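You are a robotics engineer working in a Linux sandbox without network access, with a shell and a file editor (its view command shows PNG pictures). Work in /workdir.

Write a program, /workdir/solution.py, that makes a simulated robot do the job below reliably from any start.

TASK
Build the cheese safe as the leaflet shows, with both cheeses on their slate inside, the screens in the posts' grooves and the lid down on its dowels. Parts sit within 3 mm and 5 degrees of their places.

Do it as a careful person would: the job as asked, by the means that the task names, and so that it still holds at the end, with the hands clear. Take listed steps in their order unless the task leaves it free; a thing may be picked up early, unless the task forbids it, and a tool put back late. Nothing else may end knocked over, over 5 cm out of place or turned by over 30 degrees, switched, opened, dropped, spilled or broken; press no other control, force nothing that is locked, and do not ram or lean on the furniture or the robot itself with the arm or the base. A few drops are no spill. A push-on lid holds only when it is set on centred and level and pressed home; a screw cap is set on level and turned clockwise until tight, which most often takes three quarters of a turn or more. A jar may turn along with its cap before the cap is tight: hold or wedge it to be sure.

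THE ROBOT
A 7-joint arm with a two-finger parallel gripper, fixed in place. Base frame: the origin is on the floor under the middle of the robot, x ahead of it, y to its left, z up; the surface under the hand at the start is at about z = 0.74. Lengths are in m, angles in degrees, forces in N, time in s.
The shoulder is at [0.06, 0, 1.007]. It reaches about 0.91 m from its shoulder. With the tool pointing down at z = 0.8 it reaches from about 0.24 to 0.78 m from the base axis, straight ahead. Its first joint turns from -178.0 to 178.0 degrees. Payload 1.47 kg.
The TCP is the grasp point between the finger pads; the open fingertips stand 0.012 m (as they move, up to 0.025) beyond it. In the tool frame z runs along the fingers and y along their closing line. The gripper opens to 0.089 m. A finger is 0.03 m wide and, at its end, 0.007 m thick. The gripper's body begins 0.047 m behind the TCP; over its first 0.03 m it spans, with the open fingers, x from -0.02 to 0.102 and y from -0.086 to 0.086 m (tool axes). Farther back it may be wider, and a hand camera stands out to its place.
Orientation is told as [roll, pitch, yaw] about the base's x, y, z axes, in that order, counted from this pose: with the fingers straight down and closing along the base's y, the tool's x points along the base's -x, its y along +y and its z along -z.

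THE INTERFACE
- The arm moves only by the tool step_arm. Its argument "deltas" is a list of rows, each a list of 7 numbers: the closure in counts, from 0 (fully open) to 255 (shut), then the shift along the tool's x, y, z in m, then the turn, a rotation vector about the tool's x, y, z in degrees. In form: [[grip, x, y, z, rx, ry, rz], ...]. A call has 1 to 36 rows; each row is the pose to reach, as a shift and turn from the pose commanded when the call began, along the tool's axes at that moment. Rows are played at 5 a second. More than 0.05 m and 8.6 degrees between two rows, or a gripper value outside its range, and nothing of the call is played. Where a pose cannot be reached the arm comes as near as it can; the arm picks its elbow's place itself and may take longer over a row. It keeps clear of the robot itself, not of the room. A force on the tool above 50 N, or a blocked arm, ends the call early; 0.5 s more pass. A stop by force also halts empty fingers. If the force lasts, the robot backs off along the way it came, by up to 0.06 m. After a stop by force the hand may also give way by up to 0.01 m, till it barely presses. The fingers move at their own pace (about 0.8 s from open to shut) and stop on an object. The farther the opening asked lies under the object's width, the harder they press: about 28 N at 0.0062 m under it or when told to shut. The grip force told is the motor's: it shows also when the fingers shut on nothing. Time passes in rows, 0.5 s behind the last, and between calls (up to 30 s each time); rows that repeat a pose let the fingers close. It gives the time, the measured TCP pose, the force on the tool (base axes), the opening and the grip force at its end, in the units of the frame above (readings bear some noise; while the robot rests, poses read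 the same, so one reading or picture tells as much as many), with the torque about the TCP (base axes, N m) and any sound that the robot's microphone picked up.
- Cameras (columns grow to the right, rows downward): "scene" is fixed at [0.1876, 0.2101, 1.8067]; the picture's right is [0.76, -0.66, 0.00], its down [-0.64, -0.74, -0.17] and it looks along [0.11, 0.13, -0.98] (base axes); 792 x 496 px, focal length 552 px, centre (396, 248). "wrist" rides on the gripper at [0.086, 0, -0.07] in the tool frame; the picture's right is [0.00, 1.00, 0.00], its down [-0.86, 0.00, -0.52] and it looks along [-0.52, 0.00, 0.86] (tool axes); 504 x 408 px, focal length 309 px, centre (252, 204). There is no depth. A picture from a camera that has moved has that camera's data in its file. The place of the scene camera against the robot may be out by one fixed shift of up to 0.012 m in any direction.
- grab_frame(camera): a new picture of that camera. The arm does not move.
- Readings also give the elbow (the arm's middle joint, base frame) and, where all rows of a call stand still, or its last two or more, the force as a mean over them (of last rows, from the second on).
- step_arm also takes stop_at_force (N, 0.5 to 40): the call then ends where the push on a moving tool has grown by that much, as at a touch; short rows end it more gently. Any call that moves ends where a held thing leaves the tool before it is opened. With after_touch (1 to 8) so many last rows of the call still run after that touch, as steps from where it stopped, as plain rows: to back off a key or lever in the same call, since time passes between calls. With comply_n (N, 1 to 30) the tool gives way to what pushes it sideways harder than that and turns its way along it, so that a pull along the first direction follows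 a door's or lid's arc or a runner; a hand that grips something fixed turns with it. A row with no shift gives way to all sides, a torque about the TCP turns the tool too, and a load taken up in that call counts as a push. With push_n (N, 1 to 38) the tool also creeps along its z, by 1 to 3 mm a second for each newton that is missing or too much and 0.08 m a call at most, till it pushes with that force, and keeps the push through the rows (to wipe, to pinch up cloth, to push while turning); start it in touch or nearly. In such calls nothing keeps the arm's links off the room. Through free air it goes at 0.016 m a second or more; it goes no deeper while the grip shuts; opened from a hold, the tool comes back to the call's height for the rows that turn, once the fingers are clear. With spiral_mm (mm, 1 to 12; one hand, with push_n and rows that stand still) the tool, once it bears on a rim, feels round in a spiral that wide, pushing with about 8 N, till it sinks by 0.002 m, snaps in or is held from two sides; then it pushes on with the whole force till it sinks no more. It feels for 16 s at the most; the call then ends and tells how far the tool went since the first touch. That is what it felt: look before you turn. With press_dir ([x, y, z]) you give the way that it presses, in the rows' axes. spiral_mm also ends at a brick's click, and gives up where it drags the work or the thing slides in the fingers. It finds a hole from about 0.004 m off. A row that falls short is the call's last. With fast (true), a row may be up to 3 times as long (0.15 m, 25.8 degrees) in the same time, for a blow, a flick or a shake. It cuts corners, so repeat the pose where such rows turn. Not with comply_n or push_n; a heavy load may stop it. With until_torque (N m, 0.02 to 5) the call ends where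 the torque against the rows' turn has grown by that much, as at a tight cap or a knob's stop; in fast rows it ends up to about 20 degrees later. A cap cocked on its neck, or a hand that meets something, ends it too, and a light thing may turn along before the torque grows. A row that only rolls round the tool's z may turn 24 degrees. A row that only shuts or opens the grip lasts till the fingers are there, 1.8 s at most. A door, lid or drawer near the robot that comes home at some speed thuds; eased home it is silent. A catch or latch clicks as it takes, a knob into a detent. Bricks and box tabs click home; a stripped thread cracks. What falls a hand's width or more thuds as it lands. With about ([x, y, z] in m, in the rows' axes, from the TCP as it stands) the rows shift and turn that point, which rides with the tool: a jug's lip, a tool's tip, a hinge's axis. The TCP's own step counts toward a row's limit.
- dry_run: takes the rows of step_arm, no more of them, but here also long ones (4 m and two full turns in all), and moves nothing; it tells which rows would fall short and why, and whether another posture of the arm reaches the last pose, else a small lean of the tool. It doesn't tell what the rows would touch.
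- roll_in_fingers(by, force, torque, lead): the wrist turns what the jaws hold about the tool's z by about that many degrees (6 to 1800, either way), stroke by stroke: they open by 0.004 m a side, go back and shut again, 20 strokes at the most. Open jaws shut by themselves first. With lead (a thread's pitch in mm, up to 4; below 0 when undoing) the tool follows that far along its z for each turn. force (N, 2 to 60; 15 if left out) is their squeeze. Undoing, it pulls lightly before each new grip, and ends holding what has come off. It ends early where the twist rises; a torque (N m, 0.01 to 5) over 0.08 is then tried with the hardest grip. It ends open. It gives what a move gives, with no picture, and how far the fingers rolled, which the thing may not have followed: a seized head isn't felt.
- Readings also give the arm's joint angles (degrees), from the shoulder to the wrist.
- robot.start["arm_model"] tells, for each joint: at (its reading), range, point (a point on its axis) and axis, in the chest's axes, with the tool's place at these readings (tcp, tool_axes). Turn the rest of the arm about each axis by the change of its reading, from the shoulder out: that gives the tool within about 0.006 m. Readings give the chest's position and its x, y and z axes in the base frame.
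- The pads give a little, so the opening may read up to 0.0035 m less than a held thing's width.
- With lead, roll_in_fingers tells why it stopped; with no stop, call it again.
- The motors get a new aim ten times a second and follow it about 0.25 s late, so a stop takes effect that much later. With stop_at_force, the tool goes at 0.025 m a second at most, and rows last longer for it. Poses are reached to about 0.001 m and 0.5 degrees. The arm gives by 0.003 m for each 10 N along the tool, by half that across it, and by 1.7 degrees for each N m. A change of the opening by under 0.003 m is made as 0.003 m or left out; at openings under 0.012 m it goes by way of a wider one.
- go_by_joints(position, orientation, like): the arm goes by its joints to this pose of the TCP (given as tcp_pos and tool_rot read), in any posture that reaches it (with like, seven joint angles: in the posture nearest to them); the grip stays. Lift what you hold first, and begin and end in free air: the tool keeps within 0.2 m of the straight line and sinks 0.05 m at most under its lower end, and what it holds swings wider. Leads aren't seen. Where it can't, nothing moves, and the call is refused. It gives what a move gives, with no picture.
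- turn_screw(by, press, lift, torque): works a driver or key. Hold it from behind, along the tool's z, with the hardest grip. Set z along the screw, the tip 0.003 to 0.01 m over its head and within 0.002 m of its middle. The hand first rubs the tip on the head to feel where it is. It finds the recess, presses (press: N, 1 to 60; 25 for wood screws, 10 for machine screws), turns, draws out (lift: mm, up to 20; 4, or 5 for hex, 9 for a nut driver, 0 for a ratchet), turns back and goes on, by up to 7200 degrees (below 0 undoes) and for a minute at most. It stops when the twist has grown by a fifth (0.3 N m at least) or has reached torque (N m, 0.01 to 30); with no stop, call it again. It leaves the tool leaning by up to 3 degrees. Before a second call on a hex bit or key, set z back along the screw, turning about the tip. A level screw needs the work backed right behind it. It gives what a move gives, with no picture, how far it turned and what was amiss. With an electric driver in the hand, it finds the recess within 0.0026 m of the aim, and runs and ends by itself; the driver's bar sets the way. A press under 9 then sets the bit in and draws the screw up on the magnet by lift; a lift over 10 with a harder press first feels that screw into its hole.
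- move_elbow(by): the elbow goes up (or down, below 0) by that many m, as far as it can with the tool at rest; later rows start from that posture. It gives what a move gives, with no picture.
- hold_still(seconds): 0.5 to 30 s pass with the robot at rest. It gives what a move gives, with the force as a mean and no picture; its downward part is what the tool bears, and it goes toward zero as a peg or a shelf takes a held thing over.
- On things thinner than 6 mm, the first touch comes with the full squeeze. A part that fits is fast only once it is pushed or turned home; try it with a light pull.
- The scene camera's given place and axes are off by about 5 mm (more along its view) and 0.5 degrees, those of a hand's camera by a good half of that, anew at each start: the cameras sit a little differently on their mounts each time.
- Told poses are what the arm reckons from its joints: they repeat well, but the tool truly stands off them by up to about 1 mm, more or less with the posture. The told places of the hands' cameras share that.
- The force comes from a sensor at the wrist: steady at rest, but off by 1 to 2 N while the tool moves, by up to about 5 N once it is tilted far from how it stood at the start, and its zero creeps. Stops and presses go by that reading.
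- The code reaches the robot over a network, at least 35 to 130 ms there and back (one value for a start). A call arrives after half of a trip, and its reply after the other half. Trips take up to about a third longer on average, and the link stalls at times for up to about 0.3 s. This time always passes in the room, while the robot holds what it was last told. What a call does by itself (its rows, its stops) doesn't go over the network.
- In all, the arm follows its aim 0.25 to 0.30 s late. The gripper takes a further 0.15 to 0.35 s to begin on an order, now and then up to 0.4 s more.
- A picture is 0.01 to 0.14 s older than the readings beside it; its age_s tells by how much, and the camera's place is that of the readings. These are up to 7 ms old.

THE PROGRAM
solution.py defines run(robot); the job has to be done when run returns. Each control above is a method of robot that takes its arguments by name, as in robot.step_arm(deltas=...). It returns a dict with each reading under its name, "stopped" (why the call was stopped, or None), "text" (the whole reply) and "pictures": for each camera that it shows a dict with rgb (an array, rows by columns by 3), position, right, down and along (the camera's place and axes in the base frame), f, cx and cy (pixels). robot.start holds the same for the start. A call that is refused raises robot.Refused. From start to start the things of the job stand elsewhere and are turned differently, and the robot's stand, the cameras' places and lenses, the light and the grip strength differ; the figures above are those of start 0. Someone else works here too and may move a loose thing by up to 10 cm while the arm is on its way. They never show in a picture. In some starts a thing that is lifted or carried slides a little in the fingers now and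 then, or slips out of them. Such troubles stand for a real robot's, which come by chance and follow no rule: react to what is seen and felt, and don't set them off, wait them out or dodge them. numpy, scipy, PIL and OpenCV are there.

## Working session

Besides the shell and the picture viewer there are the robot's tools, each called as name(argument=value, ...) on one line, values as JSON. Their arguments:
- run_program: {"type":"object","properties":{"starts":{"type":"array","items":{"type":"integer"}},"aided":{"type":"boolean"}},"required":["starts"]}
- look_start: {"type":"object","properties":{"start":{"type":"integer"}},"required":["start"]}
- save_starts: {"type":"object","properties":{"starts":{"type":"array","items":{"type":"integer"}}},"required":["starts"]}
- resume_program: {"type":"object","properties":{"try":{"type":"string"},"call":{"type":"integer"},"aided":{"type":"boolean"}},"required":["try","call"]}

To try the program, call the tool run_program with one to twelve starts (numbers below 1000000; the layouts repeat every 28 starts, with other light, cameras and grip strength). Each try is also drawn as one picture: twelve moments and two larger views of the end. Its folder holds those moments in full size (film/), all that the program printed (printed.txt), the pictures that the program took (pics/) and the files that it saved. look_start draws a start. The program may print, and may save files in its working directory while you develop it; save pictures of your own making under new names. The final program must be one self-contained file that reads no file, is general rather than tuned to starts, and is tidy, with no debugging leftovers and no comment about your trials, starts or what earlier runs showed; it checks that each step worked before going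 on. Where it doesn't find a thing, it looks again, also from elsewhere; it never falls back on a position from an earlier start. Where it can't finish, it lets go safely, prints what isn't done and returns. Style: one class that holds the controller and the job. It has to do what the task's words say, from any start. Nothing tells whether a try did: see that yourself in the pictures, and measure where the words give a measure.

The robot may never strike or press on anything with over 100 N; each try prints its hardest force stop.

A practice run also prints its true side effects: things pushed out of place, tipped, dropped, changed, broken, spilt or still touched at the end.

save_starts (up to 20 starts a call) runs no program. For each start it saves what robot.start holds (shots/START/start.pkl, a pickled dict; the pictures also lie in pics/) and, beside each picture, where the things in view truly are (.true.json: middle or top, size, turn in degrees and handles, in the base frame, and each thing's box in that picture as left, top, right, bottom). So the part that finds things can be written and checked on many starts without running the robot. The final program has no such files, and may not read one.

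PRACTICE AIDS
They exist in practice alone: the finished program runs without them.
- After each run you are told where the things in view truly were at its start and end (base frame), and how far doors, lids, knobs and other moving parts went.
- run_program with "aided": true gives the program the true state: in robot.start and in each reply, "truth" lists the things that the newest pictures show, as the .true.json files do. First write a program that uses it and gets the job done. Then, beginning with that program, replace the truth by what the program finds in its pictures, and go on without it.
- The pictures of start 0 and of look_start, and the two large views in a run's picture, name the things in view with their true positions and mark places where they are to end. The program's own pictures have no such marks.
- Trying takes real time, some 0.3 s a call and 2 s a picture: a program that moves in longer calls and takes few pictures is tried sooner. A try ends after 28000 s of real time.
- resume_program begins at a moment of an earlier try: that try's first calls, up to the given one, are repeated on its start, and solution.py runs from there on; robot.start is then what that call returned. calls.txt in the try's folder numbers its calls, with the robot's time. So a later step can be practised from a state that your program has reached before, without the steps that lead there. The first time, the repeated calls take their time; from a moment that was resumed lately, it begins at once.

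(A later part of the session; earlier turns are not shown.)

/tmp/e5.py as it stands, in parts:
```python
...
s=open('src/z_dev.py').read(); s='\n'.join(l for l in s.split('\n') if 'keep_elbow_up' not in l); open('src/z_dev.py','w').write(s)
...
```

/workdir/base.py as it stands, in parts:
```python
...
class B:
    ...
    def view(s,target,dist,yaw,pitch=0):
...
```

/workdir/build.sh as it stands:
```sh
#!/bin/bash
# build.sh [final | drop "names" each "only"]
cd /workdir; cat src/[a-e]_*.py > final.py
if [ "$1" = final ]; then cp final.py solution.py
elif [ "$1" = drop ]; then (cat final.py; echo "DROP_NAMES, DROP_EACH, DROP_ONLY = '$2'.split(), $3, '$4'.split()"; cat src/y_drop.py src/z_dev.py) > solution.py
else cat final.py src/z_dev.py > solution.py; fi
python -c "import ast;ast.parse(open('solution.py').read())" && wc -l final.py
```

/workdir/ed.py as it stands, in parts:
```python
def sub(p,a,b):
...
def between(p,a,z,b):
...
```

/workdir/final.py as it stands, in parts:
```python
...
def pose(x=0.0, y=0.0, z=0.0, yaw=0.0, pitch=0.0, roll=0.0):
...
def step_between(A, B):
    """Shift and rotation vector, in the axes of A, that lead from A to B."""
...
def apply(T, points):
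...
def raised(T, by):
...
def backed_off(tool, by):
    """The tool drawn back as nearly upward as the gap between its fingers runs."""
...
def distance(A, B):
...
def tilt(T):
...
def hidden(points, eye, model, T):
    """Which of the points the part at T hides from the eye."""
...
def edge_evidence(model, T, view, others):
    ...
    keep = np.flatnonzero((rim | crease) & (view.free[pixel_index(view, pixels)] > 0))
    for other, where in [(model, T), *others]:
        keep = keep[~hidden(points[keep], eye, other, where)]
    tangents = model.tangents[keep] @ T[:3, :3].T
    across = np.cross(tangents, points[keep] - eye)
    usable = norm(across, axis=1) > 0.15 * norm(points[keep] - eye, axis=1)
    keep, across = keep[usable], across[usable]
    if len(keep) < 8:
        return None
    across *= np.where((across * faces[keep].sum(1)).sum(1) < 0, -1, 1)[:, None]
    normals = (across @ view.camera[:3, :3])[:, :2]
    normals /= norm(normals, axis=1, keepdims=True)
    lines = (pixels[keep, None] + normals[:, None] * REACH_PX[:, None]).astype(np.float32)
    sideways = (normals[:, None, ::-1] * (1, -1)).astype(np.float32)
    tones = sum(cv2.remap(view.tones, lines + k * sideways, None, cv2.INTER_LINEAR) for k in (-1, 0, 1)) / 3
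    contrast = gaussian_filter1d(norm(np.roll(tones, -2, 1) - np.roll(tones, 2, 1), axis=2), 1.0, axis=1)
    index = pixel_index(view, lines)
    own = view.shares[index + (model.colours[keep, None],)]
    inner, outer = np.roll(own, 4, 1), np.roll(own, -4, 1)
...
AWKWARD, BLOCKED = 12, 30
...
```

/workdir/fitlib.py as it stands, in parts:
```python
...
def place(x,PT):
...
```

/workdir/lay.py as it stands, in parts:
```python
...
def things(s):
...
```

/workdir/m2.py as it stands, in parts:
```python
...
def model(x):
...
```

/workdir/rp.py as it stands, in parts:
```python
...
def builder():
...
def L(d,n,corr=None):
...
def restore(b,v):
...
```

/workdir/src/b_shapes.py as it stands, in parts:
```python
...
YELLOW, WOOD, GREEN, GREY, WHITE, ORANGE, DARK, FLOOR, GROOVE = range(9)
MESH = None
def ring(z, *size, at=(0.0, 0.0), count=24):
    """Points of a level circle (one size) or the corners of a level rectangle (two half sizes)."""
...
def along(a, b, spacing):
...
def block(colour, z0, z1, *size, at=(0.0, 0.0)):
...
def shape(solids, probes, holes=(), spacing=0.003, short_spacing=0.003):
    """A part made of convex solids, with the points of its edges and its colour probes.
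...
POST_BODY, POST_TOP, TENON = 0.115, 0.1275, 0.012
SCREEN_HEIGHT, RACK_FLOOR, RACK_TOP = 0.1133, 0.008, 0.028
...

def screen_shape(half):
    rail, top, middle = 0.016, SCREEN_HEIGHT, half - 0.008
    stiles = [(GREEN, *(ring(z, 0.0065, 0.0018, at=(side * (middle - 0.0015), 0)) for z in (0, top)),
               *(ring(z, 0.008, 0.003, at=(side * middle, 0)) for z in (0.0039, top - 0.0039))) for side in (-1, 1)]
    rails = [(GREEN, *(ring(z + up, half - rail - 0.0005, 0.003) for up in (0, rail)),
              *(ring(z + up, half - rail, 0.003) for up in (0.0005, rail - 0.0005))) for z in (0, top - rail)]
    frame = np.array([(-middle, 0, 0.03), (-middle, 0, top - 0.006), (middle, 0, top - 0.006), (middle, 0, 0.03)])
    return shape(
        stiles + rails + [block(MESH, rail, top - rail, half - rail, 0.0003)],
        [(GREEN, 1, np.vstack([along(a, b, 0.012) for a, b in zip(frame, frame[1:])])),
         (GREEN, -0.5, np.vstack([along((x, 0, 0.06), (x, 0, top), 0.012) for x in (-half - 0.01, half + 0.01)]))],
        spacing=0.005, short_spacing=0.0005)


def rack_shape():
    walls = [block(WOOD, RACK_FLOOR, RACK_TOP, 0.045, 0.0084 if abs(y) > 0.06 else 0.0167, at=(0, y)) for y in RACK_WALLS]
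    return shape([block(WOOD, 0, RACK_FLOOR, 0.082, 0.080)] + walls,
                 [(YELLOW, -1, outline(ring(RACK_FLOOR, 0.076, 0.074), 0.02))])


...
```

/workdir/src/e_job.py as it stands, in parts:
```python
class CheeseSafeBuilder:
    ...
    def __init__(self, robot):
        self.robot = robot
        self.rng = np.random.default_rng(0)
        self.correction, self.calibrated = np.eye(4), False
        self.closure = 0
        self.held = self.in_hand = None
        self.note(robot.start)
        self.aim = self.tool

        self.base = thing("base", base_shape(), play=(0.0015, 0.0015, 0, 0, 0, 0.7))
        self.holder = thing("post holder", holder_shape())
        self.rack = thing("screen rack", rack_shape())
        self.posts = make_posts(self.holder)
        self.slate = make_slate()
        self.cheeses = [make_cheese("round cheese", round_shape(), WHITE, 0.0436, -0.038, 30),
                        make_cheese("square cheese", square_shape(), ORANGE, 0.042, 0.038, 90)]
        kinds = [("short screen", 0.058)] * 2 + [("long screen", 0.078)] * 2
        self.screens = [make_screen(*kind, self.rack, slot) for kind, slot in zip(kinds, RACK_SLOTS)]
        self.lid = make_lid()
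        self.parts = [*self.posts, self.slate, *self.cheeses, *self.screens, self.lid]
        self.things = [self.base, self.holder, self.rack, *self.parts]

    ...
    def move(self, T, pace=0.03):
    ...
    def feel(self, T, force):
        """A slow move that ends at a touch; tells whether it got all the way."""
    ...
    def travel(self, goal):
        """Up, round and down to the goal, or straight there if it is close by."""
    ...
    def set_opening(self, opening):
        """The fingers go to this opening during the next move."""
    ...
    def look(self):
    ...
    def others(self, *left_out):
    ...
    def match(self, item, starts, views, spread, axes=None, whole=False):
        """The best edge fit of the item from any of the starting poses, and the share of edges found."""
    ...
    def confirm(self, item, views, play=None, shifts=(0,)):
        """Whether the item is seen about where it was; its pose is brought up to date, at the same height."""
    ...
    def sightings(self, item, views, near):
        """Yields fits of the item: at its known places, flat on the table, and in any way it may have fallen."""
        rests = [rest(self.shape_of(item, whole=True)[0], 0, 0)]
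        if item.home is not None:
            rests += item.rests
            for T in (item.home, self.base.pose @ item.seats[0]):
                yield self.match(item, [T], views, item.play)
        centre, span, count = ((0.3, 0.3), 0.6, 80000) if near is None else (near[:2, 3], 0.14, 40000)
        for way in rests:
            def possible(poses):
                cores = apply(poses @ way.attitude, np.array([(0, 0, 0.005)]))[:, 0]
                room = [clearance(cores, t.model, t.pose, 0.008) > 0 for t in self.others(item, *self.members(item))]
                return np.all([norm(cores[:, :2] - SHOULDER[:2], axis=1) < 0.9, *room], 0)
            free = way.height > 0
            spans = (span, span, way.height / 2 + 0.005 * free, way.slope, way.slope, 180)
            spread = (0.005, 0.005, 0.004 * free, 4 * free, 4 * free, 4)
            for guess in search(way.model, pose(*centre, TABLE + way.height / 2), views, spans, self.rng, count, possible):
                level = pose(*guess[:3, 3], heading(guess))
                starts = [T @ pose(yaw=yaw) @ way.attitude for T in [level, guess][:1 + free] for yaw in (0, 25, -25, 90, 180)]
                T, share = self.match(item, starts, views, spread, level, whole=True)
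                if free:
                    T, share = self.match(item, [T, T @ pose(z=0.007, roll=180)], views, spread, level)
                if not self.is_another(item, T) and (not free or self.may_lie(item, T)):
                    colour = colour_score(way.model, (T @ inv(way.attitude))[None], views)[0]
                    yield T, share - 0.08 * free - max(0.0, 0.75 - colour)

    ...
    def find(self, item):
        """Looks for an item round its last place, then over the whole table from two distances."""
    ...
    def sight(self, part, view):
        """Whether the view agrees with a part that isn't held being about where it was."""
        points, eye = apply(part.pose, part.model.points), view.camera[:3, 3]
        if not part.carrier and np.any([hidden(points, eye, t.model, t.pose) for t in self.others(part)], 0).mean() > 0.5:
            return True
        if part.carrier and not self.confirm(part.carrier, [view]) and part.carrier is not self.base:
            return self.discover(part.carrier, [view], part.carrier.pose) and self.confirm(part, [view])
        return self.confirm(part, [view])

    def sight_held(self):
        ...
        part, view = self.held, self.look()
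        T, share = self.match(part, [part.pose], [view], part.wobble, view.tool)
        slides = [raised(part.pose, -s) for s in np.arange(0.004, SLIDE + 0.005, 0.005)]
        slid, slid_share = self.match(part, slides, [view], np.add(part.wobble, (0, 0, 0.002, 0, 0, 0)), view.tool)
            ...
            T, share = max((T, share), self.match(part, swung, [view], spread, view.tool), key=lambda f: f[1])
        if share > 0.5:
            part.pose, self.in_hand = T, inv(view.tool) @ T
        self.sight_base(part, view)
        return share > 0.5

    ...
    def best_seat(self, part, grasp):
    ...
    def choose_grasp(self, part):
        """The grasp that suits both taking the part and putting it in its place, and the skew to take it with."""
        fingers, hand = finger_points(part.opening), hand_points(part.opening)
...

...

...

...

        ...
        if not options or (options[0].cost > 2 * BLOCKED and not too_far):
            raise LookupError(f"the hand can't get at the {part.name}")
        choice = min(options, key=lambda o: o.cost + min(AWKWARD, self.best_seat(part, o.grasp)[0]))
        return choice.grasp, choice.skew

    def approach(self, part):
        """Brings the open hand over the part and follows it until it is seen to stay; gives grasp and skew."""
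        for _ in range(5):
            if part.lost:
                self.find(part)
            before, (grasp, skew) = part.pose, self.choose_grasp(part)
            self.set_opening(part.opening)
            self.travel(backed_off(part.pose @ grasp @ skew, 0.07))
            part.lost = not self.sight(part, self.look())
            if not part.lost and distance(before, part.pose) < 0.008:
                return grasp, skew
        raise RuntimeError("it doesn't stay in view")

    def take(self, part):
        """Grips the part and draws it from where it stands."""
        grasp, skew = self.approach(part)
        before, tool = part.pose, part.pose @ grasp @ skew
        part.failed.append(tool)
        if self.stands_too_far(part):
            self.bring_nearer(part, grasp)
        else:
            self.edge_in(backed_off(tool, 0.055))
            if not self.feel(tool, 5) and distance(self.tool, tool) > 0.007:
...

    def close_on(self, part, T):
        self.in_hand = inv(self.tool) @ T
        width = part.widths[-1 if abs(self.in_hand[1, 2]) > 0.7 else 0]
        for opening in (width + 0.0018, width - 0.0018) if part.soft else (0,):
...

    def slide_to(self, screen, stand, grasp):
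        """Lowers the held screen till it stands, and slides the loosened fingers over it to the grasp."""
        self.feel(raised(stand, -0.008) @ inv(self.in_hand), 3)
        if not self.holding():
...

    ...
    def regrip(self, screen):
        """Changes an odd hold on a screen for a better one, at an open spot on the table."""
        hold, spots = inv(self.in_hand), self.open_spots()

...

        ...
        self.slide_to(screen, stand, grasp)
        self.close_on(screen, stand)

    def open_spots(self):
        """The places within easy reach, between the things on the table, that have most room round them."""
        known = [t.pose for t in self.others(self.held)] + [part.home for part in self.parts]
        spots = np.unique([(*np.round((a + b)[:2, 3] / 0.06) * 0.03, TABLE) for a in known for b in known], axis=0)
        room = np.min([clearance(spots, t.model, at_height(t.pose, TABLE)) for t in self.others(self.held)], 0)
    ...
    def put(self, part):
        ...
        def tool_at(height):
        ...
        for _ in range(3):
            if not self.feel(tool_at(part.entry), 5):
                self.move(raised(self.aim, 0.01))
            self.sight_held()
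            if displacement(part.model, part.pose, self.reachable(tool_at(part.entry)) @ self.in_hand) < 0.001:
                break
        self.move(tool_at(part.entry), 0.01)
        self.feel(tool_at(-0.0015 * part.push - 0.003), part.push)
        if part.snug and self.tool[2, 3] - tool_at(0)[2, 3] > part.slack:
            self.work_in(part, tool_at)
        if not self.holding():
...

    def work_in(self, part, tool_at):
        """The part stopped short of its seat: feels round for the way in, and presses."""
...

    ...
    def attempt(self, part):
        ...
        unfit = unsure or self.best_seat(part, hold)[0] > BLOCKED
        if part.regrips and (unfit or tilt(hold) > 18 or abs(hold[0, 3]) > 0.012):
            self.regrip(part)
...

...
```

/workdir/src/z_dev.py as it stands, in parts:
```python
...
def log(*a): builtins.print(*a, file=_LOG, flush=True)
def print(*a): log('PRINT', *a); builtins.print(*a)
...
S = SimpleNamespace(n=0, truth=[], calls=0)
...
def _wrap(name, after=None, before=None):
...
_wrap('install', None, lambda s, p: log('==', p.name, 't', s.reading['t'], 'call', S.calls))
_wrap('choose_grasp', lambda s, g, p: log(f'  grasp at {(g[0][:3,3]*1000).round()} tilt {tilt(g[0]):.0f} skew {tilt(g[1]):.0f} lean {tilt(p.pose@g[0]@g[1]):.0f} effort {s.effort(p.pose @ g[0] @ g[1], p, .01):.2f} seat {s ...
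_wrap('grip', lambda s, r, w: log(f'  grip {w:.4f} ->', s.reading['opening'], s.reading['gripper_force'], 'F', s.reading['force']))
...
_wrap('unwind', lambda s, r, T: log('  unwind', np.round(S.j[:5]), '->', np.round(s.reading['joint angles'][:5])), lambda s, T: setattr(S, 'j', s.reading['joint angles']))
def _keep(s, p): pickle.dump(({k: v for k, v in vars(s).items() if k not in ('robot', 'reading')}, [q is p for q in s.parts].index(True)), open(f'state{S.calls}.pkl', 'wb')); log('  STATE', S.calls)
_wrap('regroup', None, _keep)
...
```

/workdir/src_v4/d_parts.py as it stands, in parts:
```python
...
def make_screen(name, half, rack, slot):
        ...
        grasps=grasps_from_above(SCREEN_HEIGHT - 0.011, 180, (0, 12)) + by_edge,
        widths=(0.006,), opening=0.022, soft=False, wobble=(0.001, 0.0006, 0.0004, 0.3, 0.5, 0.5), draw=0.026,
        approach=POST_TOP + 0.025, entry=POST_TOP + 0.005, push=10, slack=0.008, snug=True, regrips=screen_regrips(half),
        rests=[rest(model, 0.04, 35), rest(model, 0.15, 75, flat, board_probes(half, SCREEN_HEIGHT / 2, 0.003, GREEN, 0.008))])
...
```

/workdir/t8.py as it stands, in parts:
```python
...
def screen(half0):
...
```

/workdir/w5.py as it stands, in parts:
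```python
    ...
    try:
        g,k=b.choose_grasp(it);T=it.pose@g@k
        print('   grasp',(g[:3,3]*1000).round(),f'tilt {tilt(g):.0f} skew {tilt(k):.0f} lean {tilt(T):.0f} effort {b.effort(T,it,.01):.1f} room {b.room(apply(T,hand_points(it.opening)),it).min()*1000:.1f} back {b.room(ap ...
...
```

```bash
cd /workdir && python - <<'E'
from ed import *
between('b_shapes.py','def screen_shape(half):','def rack_shape():','''def screen_shape(half):
    rail, top, middle = 0.016, SCREEN_HEIGHT, half - 0.008
    stiles = [(GREEN, ring(0, 0.005, 0.0019, at=at), ring(0.0039, 0.008, 0.003, at=at),
               ring(top - 0.0039, 0.008, 0.003, at=at), ring(top, 0.005, 0.0019, at=at))
              for at in ((-middle, 0), (middle, 0))]
    rails = [block(GREEN, z, z + rail, half - 0.0135, 0.003) for z in (0, top - rail)]
    frame = np.array([(-middle, 0, 0.03), (-middle, 0, top - 0.006), (middle, 0, top - 0.006), (middle, 0, 0.03)])
    return shape(
        stiles + rails + [block(MESH, rail, top - rail, half - rail, 0.0003)],
        [(GREEN, 1, np.vstack([along(a, b, 0.012) for a, b in zip(frame, frame[1:])])),
         (GREEN, -0.5, np.vstack([along((x, 0, 0.06), (x, 0, top), 0.012) for x in (-half - 0.01, half + 0.01)]))],
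        spacing=0.005, short_spacing=0.0005)


''')
sub('d_parts.py','wobble=(0.001, 0.0006, 0.0004, 0.3, 0.5, 0.5)','wobble=(0.002, 0.0006, 0.0004, 0.3, 0.15, 0.5)')
E
export OMP_NUM_THREADS=1 OPENBLAS_NUM_THREADS=1; time python hs2.py
```

```text
short screen 60 121 mean [ 0.41  0.17  0.25 -0.01 -0.11 -0.01] sd [0.62 0.64 1.09 0.17 0.13 0.21] q [0.74 0.86 0.92]
    /016_start7 58 true [-1.2 -0.9 -6.7] err [ 1.8  1.3  6.5 -0.1 -0.1 -0.1] [0.92, 0.91]
    018_start12 58 true [ 0.2  0.  -5.7] err [ 1.8 -0.2  5.3  0.   0.2 -0.1] [0.93, 0.91]
    018_start12 63 true [-1.7  0.3 -5.1] err [ 2.1 -0.2  4.5  0.   0.3  0.1] [0.89, 0.93]
    038_start64 63 true [ 0.2  0.1 -3.7] err [ 0.6 -0.1  3.3  0.1  0.1 -0. ] [0.86, 0.86]
long screen 80 81 mean [ 0.5   0.04  0.29  0.01 -0.08  0.01] sd [0.63 0.64 1.4  0.11 0.13 0.23] q [0.58 0.77 0.85]
    018_start15 61 true [-0.   0.1  0.3] err [ 0.8 -0.3  1.7 -0.  -0.6  0.2] [0.56, 0.58, 0.88]
    020_start26 89 true [-0.4 -0.4 -4.6] err [ 1.2  0.6  4.3  0.1 -0.  -0.2] [0.9, 0.93]
    025_start10 86 true [-0.1 -0.2 -6. ] err [ 1.2  0.5  5.8 -0.  -0.   0.5] [0.85, 0.84]
    027_start41 68 true [ 0.6  1.6 -0. ] err [-0.3 -1.2 -4.2 -0.   0.1  0.4] [0.6, 0.8]
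    038_start59 84 true [-1.3 -0.8  0.5] err [ 2.   0.7  1.3 -0.1 -0.4  0.1] [0.57, 0.83]
    038_start63 76 true [ 0.3 -1.5 -3.7] err [ 1.1  0.2  3.3 -0.2  0.2 -0.2] [0.9, 0.94]
    038_start64 77 true [ 0.5 -0.9 -5.1] err [1.5 0.4 4.7 0.2 0.2 0. ] [0.92, 0.92]
    043_start59 79 true [ 0.4 -0.4 -5.8] err [ 2.3  0.2  5.3 -0.   0.2 -0.1] [0.84, 0.83]
long screen 60 29 mean [ 0.4   0.5  -0.14 -0.02 -0.01  0.01] sd [0.76 0.48 4.78 0.08 0.03 0.31] q [0.67 0.7  0.83]
    /016_start9 100 true [-1.6 -1.2  1. ] err [ 2.   1.6 -0.7 -0.  -0.  -0.1] [0.71, 0.71]
    020_start26 94 true [-1.1 -1.  -4.5] err [-0.1  0.5  4.1  0.1  0.  -0.4] [0.84, 0.83]
    /025_start9 78 true [ -0.2   0.5 -10.5] err [-0.9  0.7 10.1 -0.2  0.   0.9] [0.8, 0.79]
    027_start42 80 true [-0.7 -0.7 -3.6] err [ 0.8  0.1  3.4  0.   0.1 -0. ] [0.85, 0.8]
    036_start54 75 true [-1.1 -0.1  1.2] err [ -0.4   0.4 -21.9   0.   -0.   -0.1] [0.62, 0.7]
    038_start59 74 true [-0.6 -0.2  0.1] err [ 2.   0.9  0.4 -0.1 -0.   0.2] [0.83, 0.86]
    043_start59 84 true [ 0.5 -1.3 -5.9] err [ 1.   1.3  6.1 -0.   0.  -0.1] [0.81, 0.83]
real	1m4.375s
user	2m6.347s
sys	0m0.888s
```

```bash
cd /workdir && python - <<'E'
from ed import *
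f='e_job.py'
sub(f,'''        self.held = self.in_hand = None
''','''        self.held, self.in_hand, self.askew = None, None, False
''')
sub(f,'''        T, share = self.match(part, [part.pose], [view], part.wobble, view.tool)
''','''        T, share = self.match(part, [part.pose] * 3, [view], part.wobble, view.tool)
''')
sub(f,'''        if share > 0.5:
            part.pose, self.in_hand = T, inv(view.tool) @ T
''','''        self.askew |= share <= 0.5 or abs(step_between(part.pose, T)[4]) > 1.2
        if share > 0.5:
            part.pose, self.in_hand = T, inv(view.tool) @ T
''')
sub(f,'''        self.in_hand = inv(self.tool) @ T
        width =''','''        self.in_hand, self.askew = inv(self.tool) @ T, tilt(T) > 10 or abs(T[2, 0]) > 0.02
        width =''')
sub(f,'''raised(stand, -0.008) @ inv(self.in_hand), 3)''','''raised(stand, -0.02) @ inv(self.in_hand), 3)''')
sub(f,'''        """Changes an odd hold on a screen for a better one, at an open spot on the table."""''','''        """Stands a screen on an open spot of the table, to square it up and get a better hold on it.

        The camera sees a held screen edge-on, and so can't tell well how far it is turned in the fingers.
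        """''')
sub(f,'''        self.close_on(screen, stand)
''','''        self.close_on(screen, stand)
        shifted = [stand @ pose(x) for x in np.arange(-0.018, 0.02, 0.002)]
        if not self.askew:
            screen.pose, _ = self.match(screen, shifted, [self.look()], screen.wobble, self.tool)
            self.in_hand = inv(self.tool) @ screen.pose
''')
sub(f,'''        self.move(tool_at(part.entry), 0.01)
        self.feel(tool_at(-0.0015''','''        self.move(tool_at(part.entry), 0.01)
        if part.regrips:
            self.enter_grooves(part, tool_at)
        self.feel(tool_at(-0.0015''')
sub(f,'''    def work_in(self, part, tool_at):''','''    def enter_grooves(self, screen, tool_at):
        """Starts a screen between its posts, gently: one that is askew would lever them over."""
        before = np.array(self.reading["wrist_torque"])
        free = not self.askew and self.feel(tool_at(POST_BODY - 0.025), 3)
        if not free or abs((self.reading["wrist_torque"] - before) @ self.tool[:3, 1]) > 0.1:
            self.askew = True
            self.move(tool_at(screen.approach), 0.01)
            raise RuntimeError("it doesn't go squarely into the grooves")

    def work_in(self, part, tool_at):''')
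sub(f,'''            if not self.feel(tool_at(part.entry), 5):
                self.move(raised(self.aim, 0.01))
''','''            if not self.feel(tool_at(part.entry), 5):
                self.askew = True
                self.move(raised(self.aim, 0.01))
''')
sub(f,'''if part.regrips and (unfit or tilt(hold) > 18''','''if part.regrips and (unfit or self.askew or tilt(hold) > 18''')
sub('d_parts.py','push=10, slack=0.008','push=10, slack=0.02')
sub('z_dev.py',"def _keep(s, p)","_wrap('enter_grooves', lambda s, r, *a: log('  ENTER', (np.array(s.reading['wrist_torque']) - S.tq) @ s.tool[:3, :3], np.array(s.reading['force']) - S.f), lambda s, *a: vars(S).update(tq=s.reading['wrist_torque'], f=s.reading['force']))\ndef _keep(s, p)")
E
cat > hs4.py <<'E'
from hs2 import *
def two(c):
    b=builder();v=L(c['d'],c['n']);restore(b,v);part=b.things[c['k']]
    for p in b.parts: p.carrier=None
    P=part.pose;s=np.sign((inv(P)@v.camera)[0,3]);stand=P@pose(np.random.default_rng(c['n']).uniform(-.014,.014),0,c['err'][2]/1000)
    T,q=b.match(part,[stand@pose(x) for x in np.arange(-.018,.02,.002)],[v],part.wobble,v.tool)
    return (step_between(P,T)[0]*s*1000-c['err'][0],q)
if __name__=='__main__':
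    G=[c for c in F if c['lean']<5][::2]
    with Pool(2) as p: R=np.array(p.map(two,G))
    print(len(G),R.mean(0),R.std(0),[(c['d'][-11:],c['n'],r.round(2)) for c,r in zip(G,R) if abs(r[0])>2])
E
export OMP_NUM_THREADS=1 OPENBLAS_NUM_THREADS=1; python hs2.py; python hs4.py
```

```text
short screen 60 121 mean [ 0.41  0.17  0.28 -0.01 -0.11 -0.01] sd [0.63 0.64 1.15 0.17 0.14 0.21] q [0.74 0.86 0.92]
    /015_start5 47 true [-0.2  0.4 -5.1] err [ 1.1 -0.2  4.4 -0.1  0.3 -0. ] [0.86, 0.91]
    /016_start7 58 true [-1.2 -0.9 -6.7] err [ 1.8  1.3  6.5 -0.1 -0.1 -0.1] [0.92, 0.91]
    018_start12 58 true [ 0.2  0.  -5.7] err [ 1.8 -0.2  5.3  0.   0.2 -0.1] [0.93, 0.91]
    018_start12 63 true [-1.7  0.3 -5.1] err [ 2.1 -0.2  4.5  0.   0.3  0.1] [0.89, 0.94]
    038_start64 63 true [ 0.2  0.1 -3.7] err [ 0.6 -0.1  3.3  0.1  0.1 -0. ] [0.86, 0.86]
long screen 80 81 mean [ 0.53  0.04  0.33  0.01 -0.08  0.01] sd [0.67 0.64 1.35 0.11 0.12 0.23] q [0.71 0.78 0.85]
    020_start26 89 true [-0.4 -0.4 -4.6] err [ 1.2  0.6  4.3  0.1 -0.  -0.2] [0.9, 0.92]
    025_start10 86 true [-0.1 -0.2 -6. ] err [ 1.2  0.5  5.8 -0.  -0.   0.5] [0.85, 0.84]
    038_start63 76 true [ 0.3 -1.5 -3.7] err [ 1.1  0.2  3.3 -0.2  0.2 -0.2] [0.9, 0.94]
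    038_start64 77 true [ 0.5 -0.9 -5.1] err [1.5 0.4 4.7 0.2 0.2 0. ] [0.92, 0.92]
    042_start64 74 true [ -1.   -0.5 -22.4] err [ 2.7  0.7  2.6 -0.1  0.1  0.1] [0.69, 0.81]
    043_start59 79 true [ 0.4 -0.4 -5.8] err [ 2.3  0.2  5.3 -0.   0.2 -0.1] [0.84, 0.83]
long screen 60 29 mean [ 0.4   0.5  -0.13 -0.02 -0.01  0.03] sd [0.76 0.48 4.76 0.08 0.03 0.31] q [0.67 0.71 0.83]
    /016_start9 100 true [-1.6 -1.2  1. ] err [ 2.   1.6 -0.7 -0.  -0.  -0.1] [0.71, 0.71]
    020_start26 94 true [-1.1 -1.  -4.5] err [-0.1  0.5  4.1  0.1  0.  -0.4] [0.84, 0.85]
    /025_start9 78 true [ -0.2   0.5 -10.5] err [-0.9  0.7 10.1 -0.2  0.   0.9] [0.8, 0.84]
    027_start42 80 true [-0.7 -0.7 -3.6] err [ 0.8  0.1  3.4  0.   0.1 -0. ] [0.85, 0.82]
    036_start54 75 true [-1.1 -0.1  1.2] err [ -0.4   0.4 -21.7  -0.   -0.    0.4] [0.62, 0.73]
    038_start59 74 true [-0.6 -0.2  0.1] err [ 2.   0.9  0.4 -0.1 -0.   0.2] [0.83, 0.86]
    043_start59 84 true [ 0.5 -1.3 -5.9] err [ 1.   1.3  6.1 -0.   0.  -0.1] [0.81, 0.83]
101 [0.6  0.87] [1.19 0.06] [('027_start45', 78, array([10.78,  0.83]))]
```

```bash
cd /workdir && python - <<'E'
from ed import *
f='e_job.py'
sub(f,'''        shifted = [stand @ pose(x) for x in np.arange(-0.018, 0.02, 0.002)]
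        if not self.askew:
            screen.pose, _ = self.match(screen, shifted, [self.look()], screen.wobble, self.tool)
            self.in_hand = inv(self.tool) @ screen.pose
''','''        if not self.askew:
            shifted = [stand @ pose(x) for x in np.arange(-0.018, 0.02, 0.002)]
            T, share = self.match(screen, shifted, [self.look()], screen.wobble, self.tool)
            if share > 0.6:
                screen.pose, self.in_hand = T, inv(self.tool) @ T
''')
E
./build.sh && python smoke.py 16
```

```text
1499 final.py
post: it isn't seen in the fingers; trying again
smoke ok 17
```

run_program(starts=[61,59], aided=true)

```text
start 61: the program ran to its end; ended at 586 s after 332 calls; force stops 0; side effects: none; picture: runs/044_start61/film.png
truly, at the start (base frame, m): cheese safe base middle [0.486, 0.437, 0.75], turned -89.0 degrees; grooved post middle [0.099, 0.559, 0.818], turned -33.0 degrees; grooved post middle [0.147, 0.527, 0.818], turned -33.0 degrees; grooved post middle [0.196, 0.495, 0.818], turned -33.0 degrees; grooved post middle [0.244, 0.463, 0.818], turned -33.0 degrees; short screen middle [0.269, 0.622, 0.805], turned -22.0 degrees; short screen middle [0.284, 0.659, 0.805], turned -22.0 degrees; long screen middle [0.299, 0.696, 0.805], turned -22.0 degrees; long screen middle [0.314, 0.733, 0.805], turned -22.0 degrees; cheese slate middle [0.553, 0.125, 0.775], turned -111.0 degrees; round cheese middle [0.416, 0.248, 0.755], turned 22.0 degrees; square cheese middle [0.668, 0.062, 0.753], turned 47.0 degrees; cheese safe lid middle [0.724, 0.232, 0.762], turned -40.0 degrees
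truly, at the end (base frame, m): cheese safe base middle [0.486, 0.437, 0.75], turned -89.0 degrees; grooved post middle [0.421, 0.351, 0.818], turned -89.0 degrees; grooved post middle [0.551, 0.352, 0.818], turned -179.0 degrees; grooved post middle [0.42, 0.521, 0.818], turned -89.0 degrees; grooved post middle [0.55, 0.522, 0.818], turned 91.0 degrees; short screen middle [0.486, 0.351, 0.817], turned 0.0 degrees; cheese slate middle [0.486, 0.437, 0.795], turned -89.0 degrees; cheese safe lid middle [0.487, 0.438, 0.897], turned 90.0 degrees; cheese safe leaflet middle [0.752, 0.589, 0.873], turned -45.0 degrees
The cheese safe is built.

start 59: the program ran to its end; ended at 395 s after 201 calls; force stops 0; side effects: none; picture: runs/044_start59/film.png
truly, at the start (base frame, m): cheese safe base middle [0.363, 0.437, 0.75], turned -108.0 degrees; grooved post middle [-0.001, 0.61, 0.818], turned -57.0 degrees; grooved post middle [0.031, 0.562, 0.818], turned -57.0 degrees; grooved post middle [0.062, 0.513, 0.818], turned -57.0 degrees; grooved post middle [0.094, 0.464, 0.818], turned -57.0 degrees; short screen middle [0.2, 0.617, 0.805], turned -44.0 degrees; short screen middle [0.228, 0.646, 0.805], turned -44.0 degrees; long screen middle [0.256, 0.675, 0.805], turned -44.0 degrees; long screen middle [0.284, 0.703, 0.805], turned -44.0 degrees; cheese slate middle [0.408, 0.133, 0.775], turned -58.0 degrees; round cheese middle [0.184, 0.304, 0.755], turned 130.0 degrees; square cheese middle [0.479, 0.011, 0.753], turned -21.0 degrees; cheese safe lid middle [0.592, 0.193, 0.762], turned -48.0 degrees
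truly, at the end (base frame, m): cheese safe base middle [0.363, 0.438, 0.75], turned -108.0 degrees; grooved post middle [0.275, 0.377, 0.818], turned -108.0 degrees; grooved post middle [0.399, 0.337, 0.818], turned -108.0 degrees; grooved post middle [0.328, 0.539, 0.818], turned -108.0 degrees; grooved post middle [0.452, 0.498, 0.818], turned -108.0 degrees; short screen middle [0.2, 0.617, 0.805], turned -44.0 degrees; short screen middle [0.228, 0.646, 0.805], turned -44.0 degrees; long screen middle [0.256, 0.675, 0.805], turned -44.0 degrees; long screen middle [0.284, 0.703, 0.805], turned -44.0 degrees; cheese slate middle [0.365, 0.438, 0.795], turned 72.0 degrees; round cheese middle [0.336, 0.45, 0.781], turned -172.0 degrees; square cheese middle [0.479, 0.011, 0.753], turned -21.0 degrees; cheese safe lid middle [0.592, 0.193, 0.762], turned -48.0 degrees; cheese safe leaflet middle [0.535, 0.685, 0.873], turned -54.0 degrees
round cheese: the arm was stopped (stopped in row 17: the held thing left the tool; the commanded pose is now the measured one); trying again
round cheese: it has moved; trying again
Stopped: the hand can't get at the round cheese.
Not in place: round cheese, square cheese, short screen, short screen, long screen, long screen, lid
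```

```bash
cd /workdir && grep ENTER runs/044_start61/log.txt; python digest.py runs/044_start61 runs/044_start59| grep -v "confirmed base"; sed -n '/== round/,$p' runs/044_start59/log.txt | grep -v "q=0.[0-5]" | sed 's/  */ /g' | cut -c1-170; tail -3 runs/044_start59/calls.txt
```

```text
  ENTER [-0.01 -0.05 -0.01] [0.3 0.1 0. ]
  ENTER [0.   0.   0.01] [-0.1  0.  -0.2]
  ENTER [-0.06 -0.01 -0.01] [-0.5  0.1  0.2]
  ENTER [ 0.03  0.01 -0.01] [ 0.3 -0.1 -0.2]
runs/044_start61 89 looks
  [long screen L67] >> bring_nearer long screen
  [long screen L74] >> bring_nearer long screen
  [lid L89] PRINT The cheese safe is built.
runs/044_start59 59 looks
  [round cheese L49] stop stopped in row 17: the held thing left the tool{} short [-0.4  0.4  0.9 -0.2 -0.1  0.1] F [0.0, -0.1, 0.2] open 0.0416 t 297.2 call 162
  [round cheese L49] PRINT round cheese: the arm was stopped (stopped in row 17: the held thing left the tool); trying again
  [round cheese L50] >> find round cheese
  [round cheese L55] NOT confirmed round cheese [0.49]
  [round cheese L55] PRINT round cheese: it has moved; trying again
  [round cheese L56] >> find round cheese
  [round cheese L59] PRINT Stopped: the hand can't get at the round cheese.
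  [round cheese L59] PRINT Not in place: round cheese, square cheese, short screen, short screen, long screen, long screen, lid
== round cheese t 277.4 call 151
 grasp at [ 0. 0. 26.] tilt 0 skew 0 lean 0 effort 0.11 seat 0.40 stretch 0.253
 look 48 call 155 t=285.0 z=0.836 r=0.329 tw=60 tilt=0 J3=-13 open=0.0578 gf=0.1
 match round cheese q=0.91 moved [-0.4 1. -0.1 0. 0. 0.2] | vs truth [1.3 1.3 0.4] yaw -32.0 tilt 0
 look 49 call 158 t=289.0 z=0.766 r=0.329 tw=60 tilt=0 J3=-13 open=0.0578 gf=0.0
 match round cheese q=0.88 moved [ 0.2 -0.2 -0.9 0. 0. 0.1] | vs truth [ 1.2 1.1 -0.4] yaw -31.8 tilt 0
 grip 0.0454 -> 0.0455 0.2 F [-0.1, -0.1, 0.1]
 grip 0.0418 -> 0.0432 3.8 F [-0.2, 0.1, 0.2]
 stop stopped in row 17: the held thing left the tool; the commanded pose is now the measured one {} short [-0.4 0.4 0.9 -0.2 -0.1 0.1] F [0.0, -0.1, 0.2] open 0.0416 t 2
PRINT round cheese: the arm was stopped (stopped in row 17: the held thing left the tool; the commanded pose is now the measured one); trying again
 STATE 162
 let go; in base [-38.4 -0.5 185.9]
 grip 0.0580 -> 0.0578 0.0 F [-0.4, -0.3, 0.0]
 look 50 call 167 t=303.1 z=1.110 r=0.494 tw=0 tilt=28 J3=-19 open=0.0578 gf=0.0
 match base q=0.96 moved [ 0.2 -0.1 0. 0. 0. -0.1] | vs truth [0.9 0.9 0. ] yaw -0.2 tilt 0
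 >> find round cheese
 look 51 call 169 t=305.2 z=1.110 r=0.531 tw=0 tilt=28 J3=-20 open=0.0884 gf=0.0
 look 52 call 172 t=310.2 z=1.007 r=0.563 tw=-93 tilt=0 J3=-23 open=0.0884 gf=0.0
 look 53 call 177 t=319.4 z=1.007 r=0.563 tw=93 tilt=0 J3=-57 open=0.0884 gf=0.0
 match round cheese q=0.70 moved [ 8.6 4.5 -17. 0. -0.1 25.1] | vs truth [-0.2 1.8 3. ] yaw 13.5 tilt 0
 match round cheese q=0.95 moved [ 0.5 -0.1 -1.5 1.4 -0.5 1.2] | vs truth [0.3 1.5 1.5] yaw 14.6 tilt 0
 discover round cheese True ([0.336, 0.452, 0.767], 23, 2, '| vs truth [0.3 1.5 1.5] yaw 14.6 tilt 0')
 grasp at [ 0. 0. 26.] tilt 0 skew 0 lean 2 effort 0.62 seat 0.40 stretch 0.449
 unwind [ 94. 27. -57. 88. 23.] -> [ 29. -13. 27. 116. 9.]
 look 54 call 182 t=339.6 z=0.863 r=0.528 tw=96 tilt=2 J3=31 open=0.0578 gf=0.0
 match round cheese q=0.88 moved [ 0.9 -1.5 -0.2 -0. -0. -0.1] | vs truth [1.7 0.5 1.2] yaw 14.5 tilt 0
 look 55 call 185 t=343.6 z=0.793 r=0.529 tw=96 tilt=2 J3=27 open=0.0578 gf=0.1
 NOT confirmed round cheese [0.49]
PRINT round cheese: it has moved; trying again
 STATE 185
 let go; in base [ -3.1 -28.4 27. ]
 grip 0.0580 -> 0.0578 0.0 F [-0.2, -0.3, 0.2]
 look 56 call 190 t=351.6 z=1.110 r=0.494 tw=-0 tilt=28 J3=21 open=0.0578 gf=0.0
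 match base q=0.95 moved [0.3 0.9 0. 0. 0. 0. ] | vs truth [1.6 0.4 0. ] yaw -0.2 tilt 0
 >> find round cheese
 look 57 call 193 t=354.7 z=1.110 r=0.489 tw=0 tilt=28 J3=22 open=0.0884 gf=0.1
 look 58 call 196 t=359.6 z=0.980 r=0.522 tw=-92 tilt=0 J3=24 open=0.0884 gf=0.0
 look 59 call 200 t=367.7 z=0.980 r=0.522 tw=93 tilt=0 J3=5 open=0.0884 gf=0.0
 match round cheese q=0.95 moved [ 5.3 -8.4 -18.9 1.3 0.1 2.2] | vs truth [0.7 1.1 1.2] yaw 16.8 tilt 0
 match round cheese q=0.95 moved [ 0.2 0.3 28.6 178.3 2.1 -0.9] | vs truth [ 0.7 1.1 -1.2] yaw 18.1 tilt 0
 match round cheese q=0.66 moved [ 14.5 -7.3 18.5 -91.5 21.3 -1.4] | vs truth [0.1 1.3 2.7] yaw 35.6 tilt 0
 match round cheese q=0.76 moved [ 2.1 0.4 29.9 177.6 -0.5 -5.4] | vs truth [-0.8 2.3 1.8] yaw 38.0 tilt 0
 match round cheese q=0.62 moved [ 18.1 -19.7 15.9 -89.2 -16.6 4.9] | vs truth [-1.7 2.5 3.3] yaw -31.0 tilt 0
 match round cheese q=0.70 moved [ 2.7 1.1 -1.7 2.5 -3.2 -0.5] | vs truth [-0.6 1.9 1. ] yaw -33.6 tilt 0
 discover round cheese True ([0.337, 0.451, 0.795], -154, 1, '| vs truth [ 0.7 1.1 -1.2] yaw 18.1 tilt 0')
PRINT Stopped: the hand can't get at the round cheese.
PRINT Not in place: round cheese, square cheese, short screen, short screen, long screen, long screen, lid
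199 367.7 s step_arm
200 367.8 s grab_frame
201 394.7 s step_arm
```

```bash
cd /workdir && python mont.py /tmp/m.jpg 3 1.0 runs/044_start59/L0{54,55,58}.png; sed -n '/look 55/,/look 56/p' runs/044_start59/log.txt | head -3; grep -h -A1 "grip 0.04[0-9]* -> " runs/04[34]*/log.txt | grep "grip 0.04[01][0-9]"
```

```text
  look 55 call 185 t=343.6 z=0.793 r=0.529 tw=96 tilt=2 J3=27 open=0.0578 gf=0.1
    match round cheese q=0.58 moved [ 0.4 -0.3 -0.4  0.   0.   0. ] | vs truth [2.3 0.3 1.1] yaw 14.6 tilt 0
    NOT confirmed round cheese [0.49]
  grip 0.0418 -> 0.0436 3.9 F [-0.2, -0.3, 0.3]
  grip 0.0402 -> 0.0419 3.6 F [0.0, -0.4, 0.5]
  grip 0.0418 -> 0.0436 4.0 F [-0.5, -0.7, 0.1]
  grip 0.0402 -> 0.042 3.4 F [-0.2, -0.3, -0.3]
  grip 0.0418 -> 0.0432 3.8 F [-0.2, 0.1, 0.2]
  grip 0.0418 -> 0.0436 5.4 F [0.0, -0.4, 0.2]
  grip 0.0402 -> 0.042 3.4 F [-0.2, -0.4, 0.0]
```

View /tmp/m.jpg

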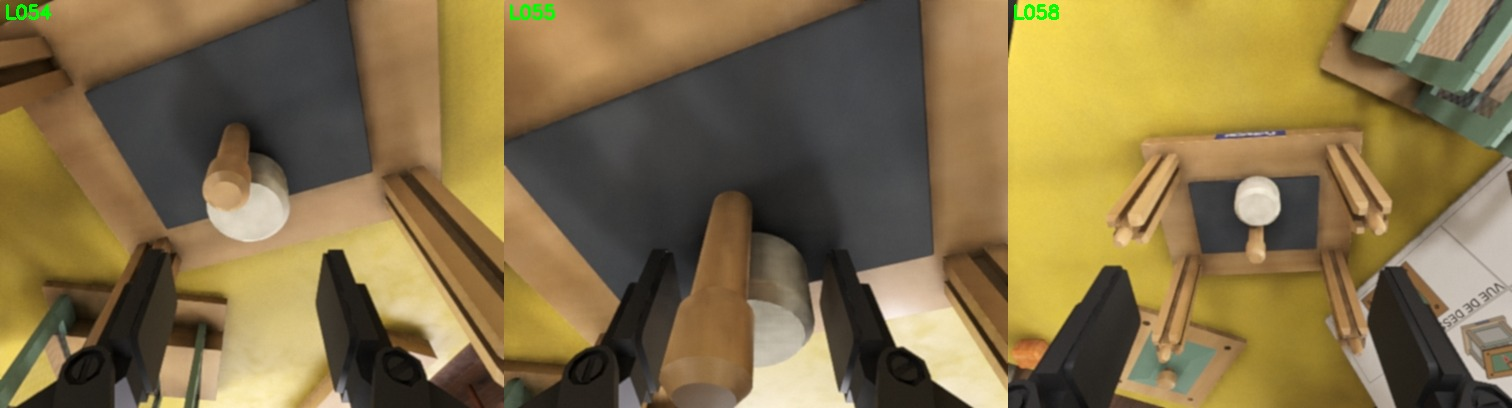

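```bash
cd /workdir && python - <<'E'
from ed import *
f='e_job.py'
sub(f,'''        if not part.carrier and np.any([hidden(points, eye, t.model, t.pose) for t in self.others(part)], 0).mean() > 0.5:
            return True
''','''        covered = np.any([hidden(points, eye, t.model, t.pose) for t in self.others(part)], 0).mean()
        if not part.carrier and covered > 0.5:
            return True
''')
sub(f,'''and self.confirm(part, [view])
        return self.confirm(part, [view])
''','''and self.confirm(part, [view])
        return self.confirm(part, [view]) or (not part.carrier and covered > 0.2)
''')
sub(f,'''                if free:
                    T, share = self.match(item, [T, T @ pose(z=0.007, roll=180)], views, spread, level)
''','''                if free:
                    flipped = [] if item.soft else [T @ pose(z=0.007, roll=180)]
                    T, share = self.match(item, [T] + flipped, views, spread, level)
''')
sub(f,'''            raise LookupError(f"the hand can't get at the {part.name}")
        choice = min(options, key=lambda o: o.cost + min(AWKWARD, self.best_seat(part, o.grasp)[0]))
        return choice.grasp, choice.skew
''','''            return None
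        return min(options, key=lambda o: o.cost + min(AWKWARD, self.best_seat(part, o.grasp)[0]))
''')
sub(f,'''        """The grasp that suits both taking the part and putting it in its place, and the skew to take it with."""''','''        """The grasp, if any, that suits both taking the part and putting it in its place."""''')
between(f,'    def approach(self, part):','        part.failed.append(tool)','''    def approach(self, part):
        """Brings the open hand over the part and follows it until it is seen to stay; gives the chosen grasp."""
        for _ in range(5):
            if part.lost:
                self.find(part)
            before, choice = part.pose, self.choose_grasp(part)
            if choice:
                self.set_opening(part.opening)
                self.travel(backed_off(choice.tool, 0.07))
            part.lost = not (choice and self.sight(part, self.look()))
            if not part.lost and distance(before, part.pose) < 0.008:
                return choice
        if not choice:
            raise LookupError(f"the hand can't get at the {part.name}")
        raise RuntimeError("it doesn't stay in view")

    def take(self, part):
        """Grips the part and draws it from where it stands."""
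        choice = self.approach(part)
        grasp, skew = choice.grasp, choice.skew
        before, tool = part.pose, part.pose @ grasp @ skew
''')
s=open('src/z_dev.py').read()
s=s.replace("lambda s, g, p: log(f'  grasp at","lambda s, g, p: log('  NO GRASP' if g is None else f'  grasp at").replace('g[0]','g.grasp').replace('g[1]','g.skew')
open('src/z_dev.py','w').write(s)
s=open('w5.py').read().replace("g,k=b.choose_grasp(it);","c=b.choose_grasp(it)\n        if not c: raise LookupError('no grasp')\n        g,k=c.grasp,c.skew;");open('w5.py','w').write(s)
E
./build.sh && python smoke.py 16; python w5.py 044_start59:57; python - <<'E'
from rp import *
b=builder();v=L('runs/044_start59',55);restore(b,v);p=b.cheeses[0]
pts=apply(p.pose,p.model.points);print(np.any([hidden(pts,v.camera[:3,3],t.model,t.pose) for t in b.others(p)],0).mean(),b.sight(p,v))
E
```

```text
1504 final.py
post: it isn't seen in the fingers; trying again
smoke ok 17
044_start59 round cheese [57, 58, 59] True [0.7 1.1 0.9] tilt 1 0 7s
   grasp [ 0.  0. 26.] tilt 0 skew 0 lean 1 effort 0.3 room 6.5 back 16.1 seat 0.4 False 1s
0.44047619047619047 True
```

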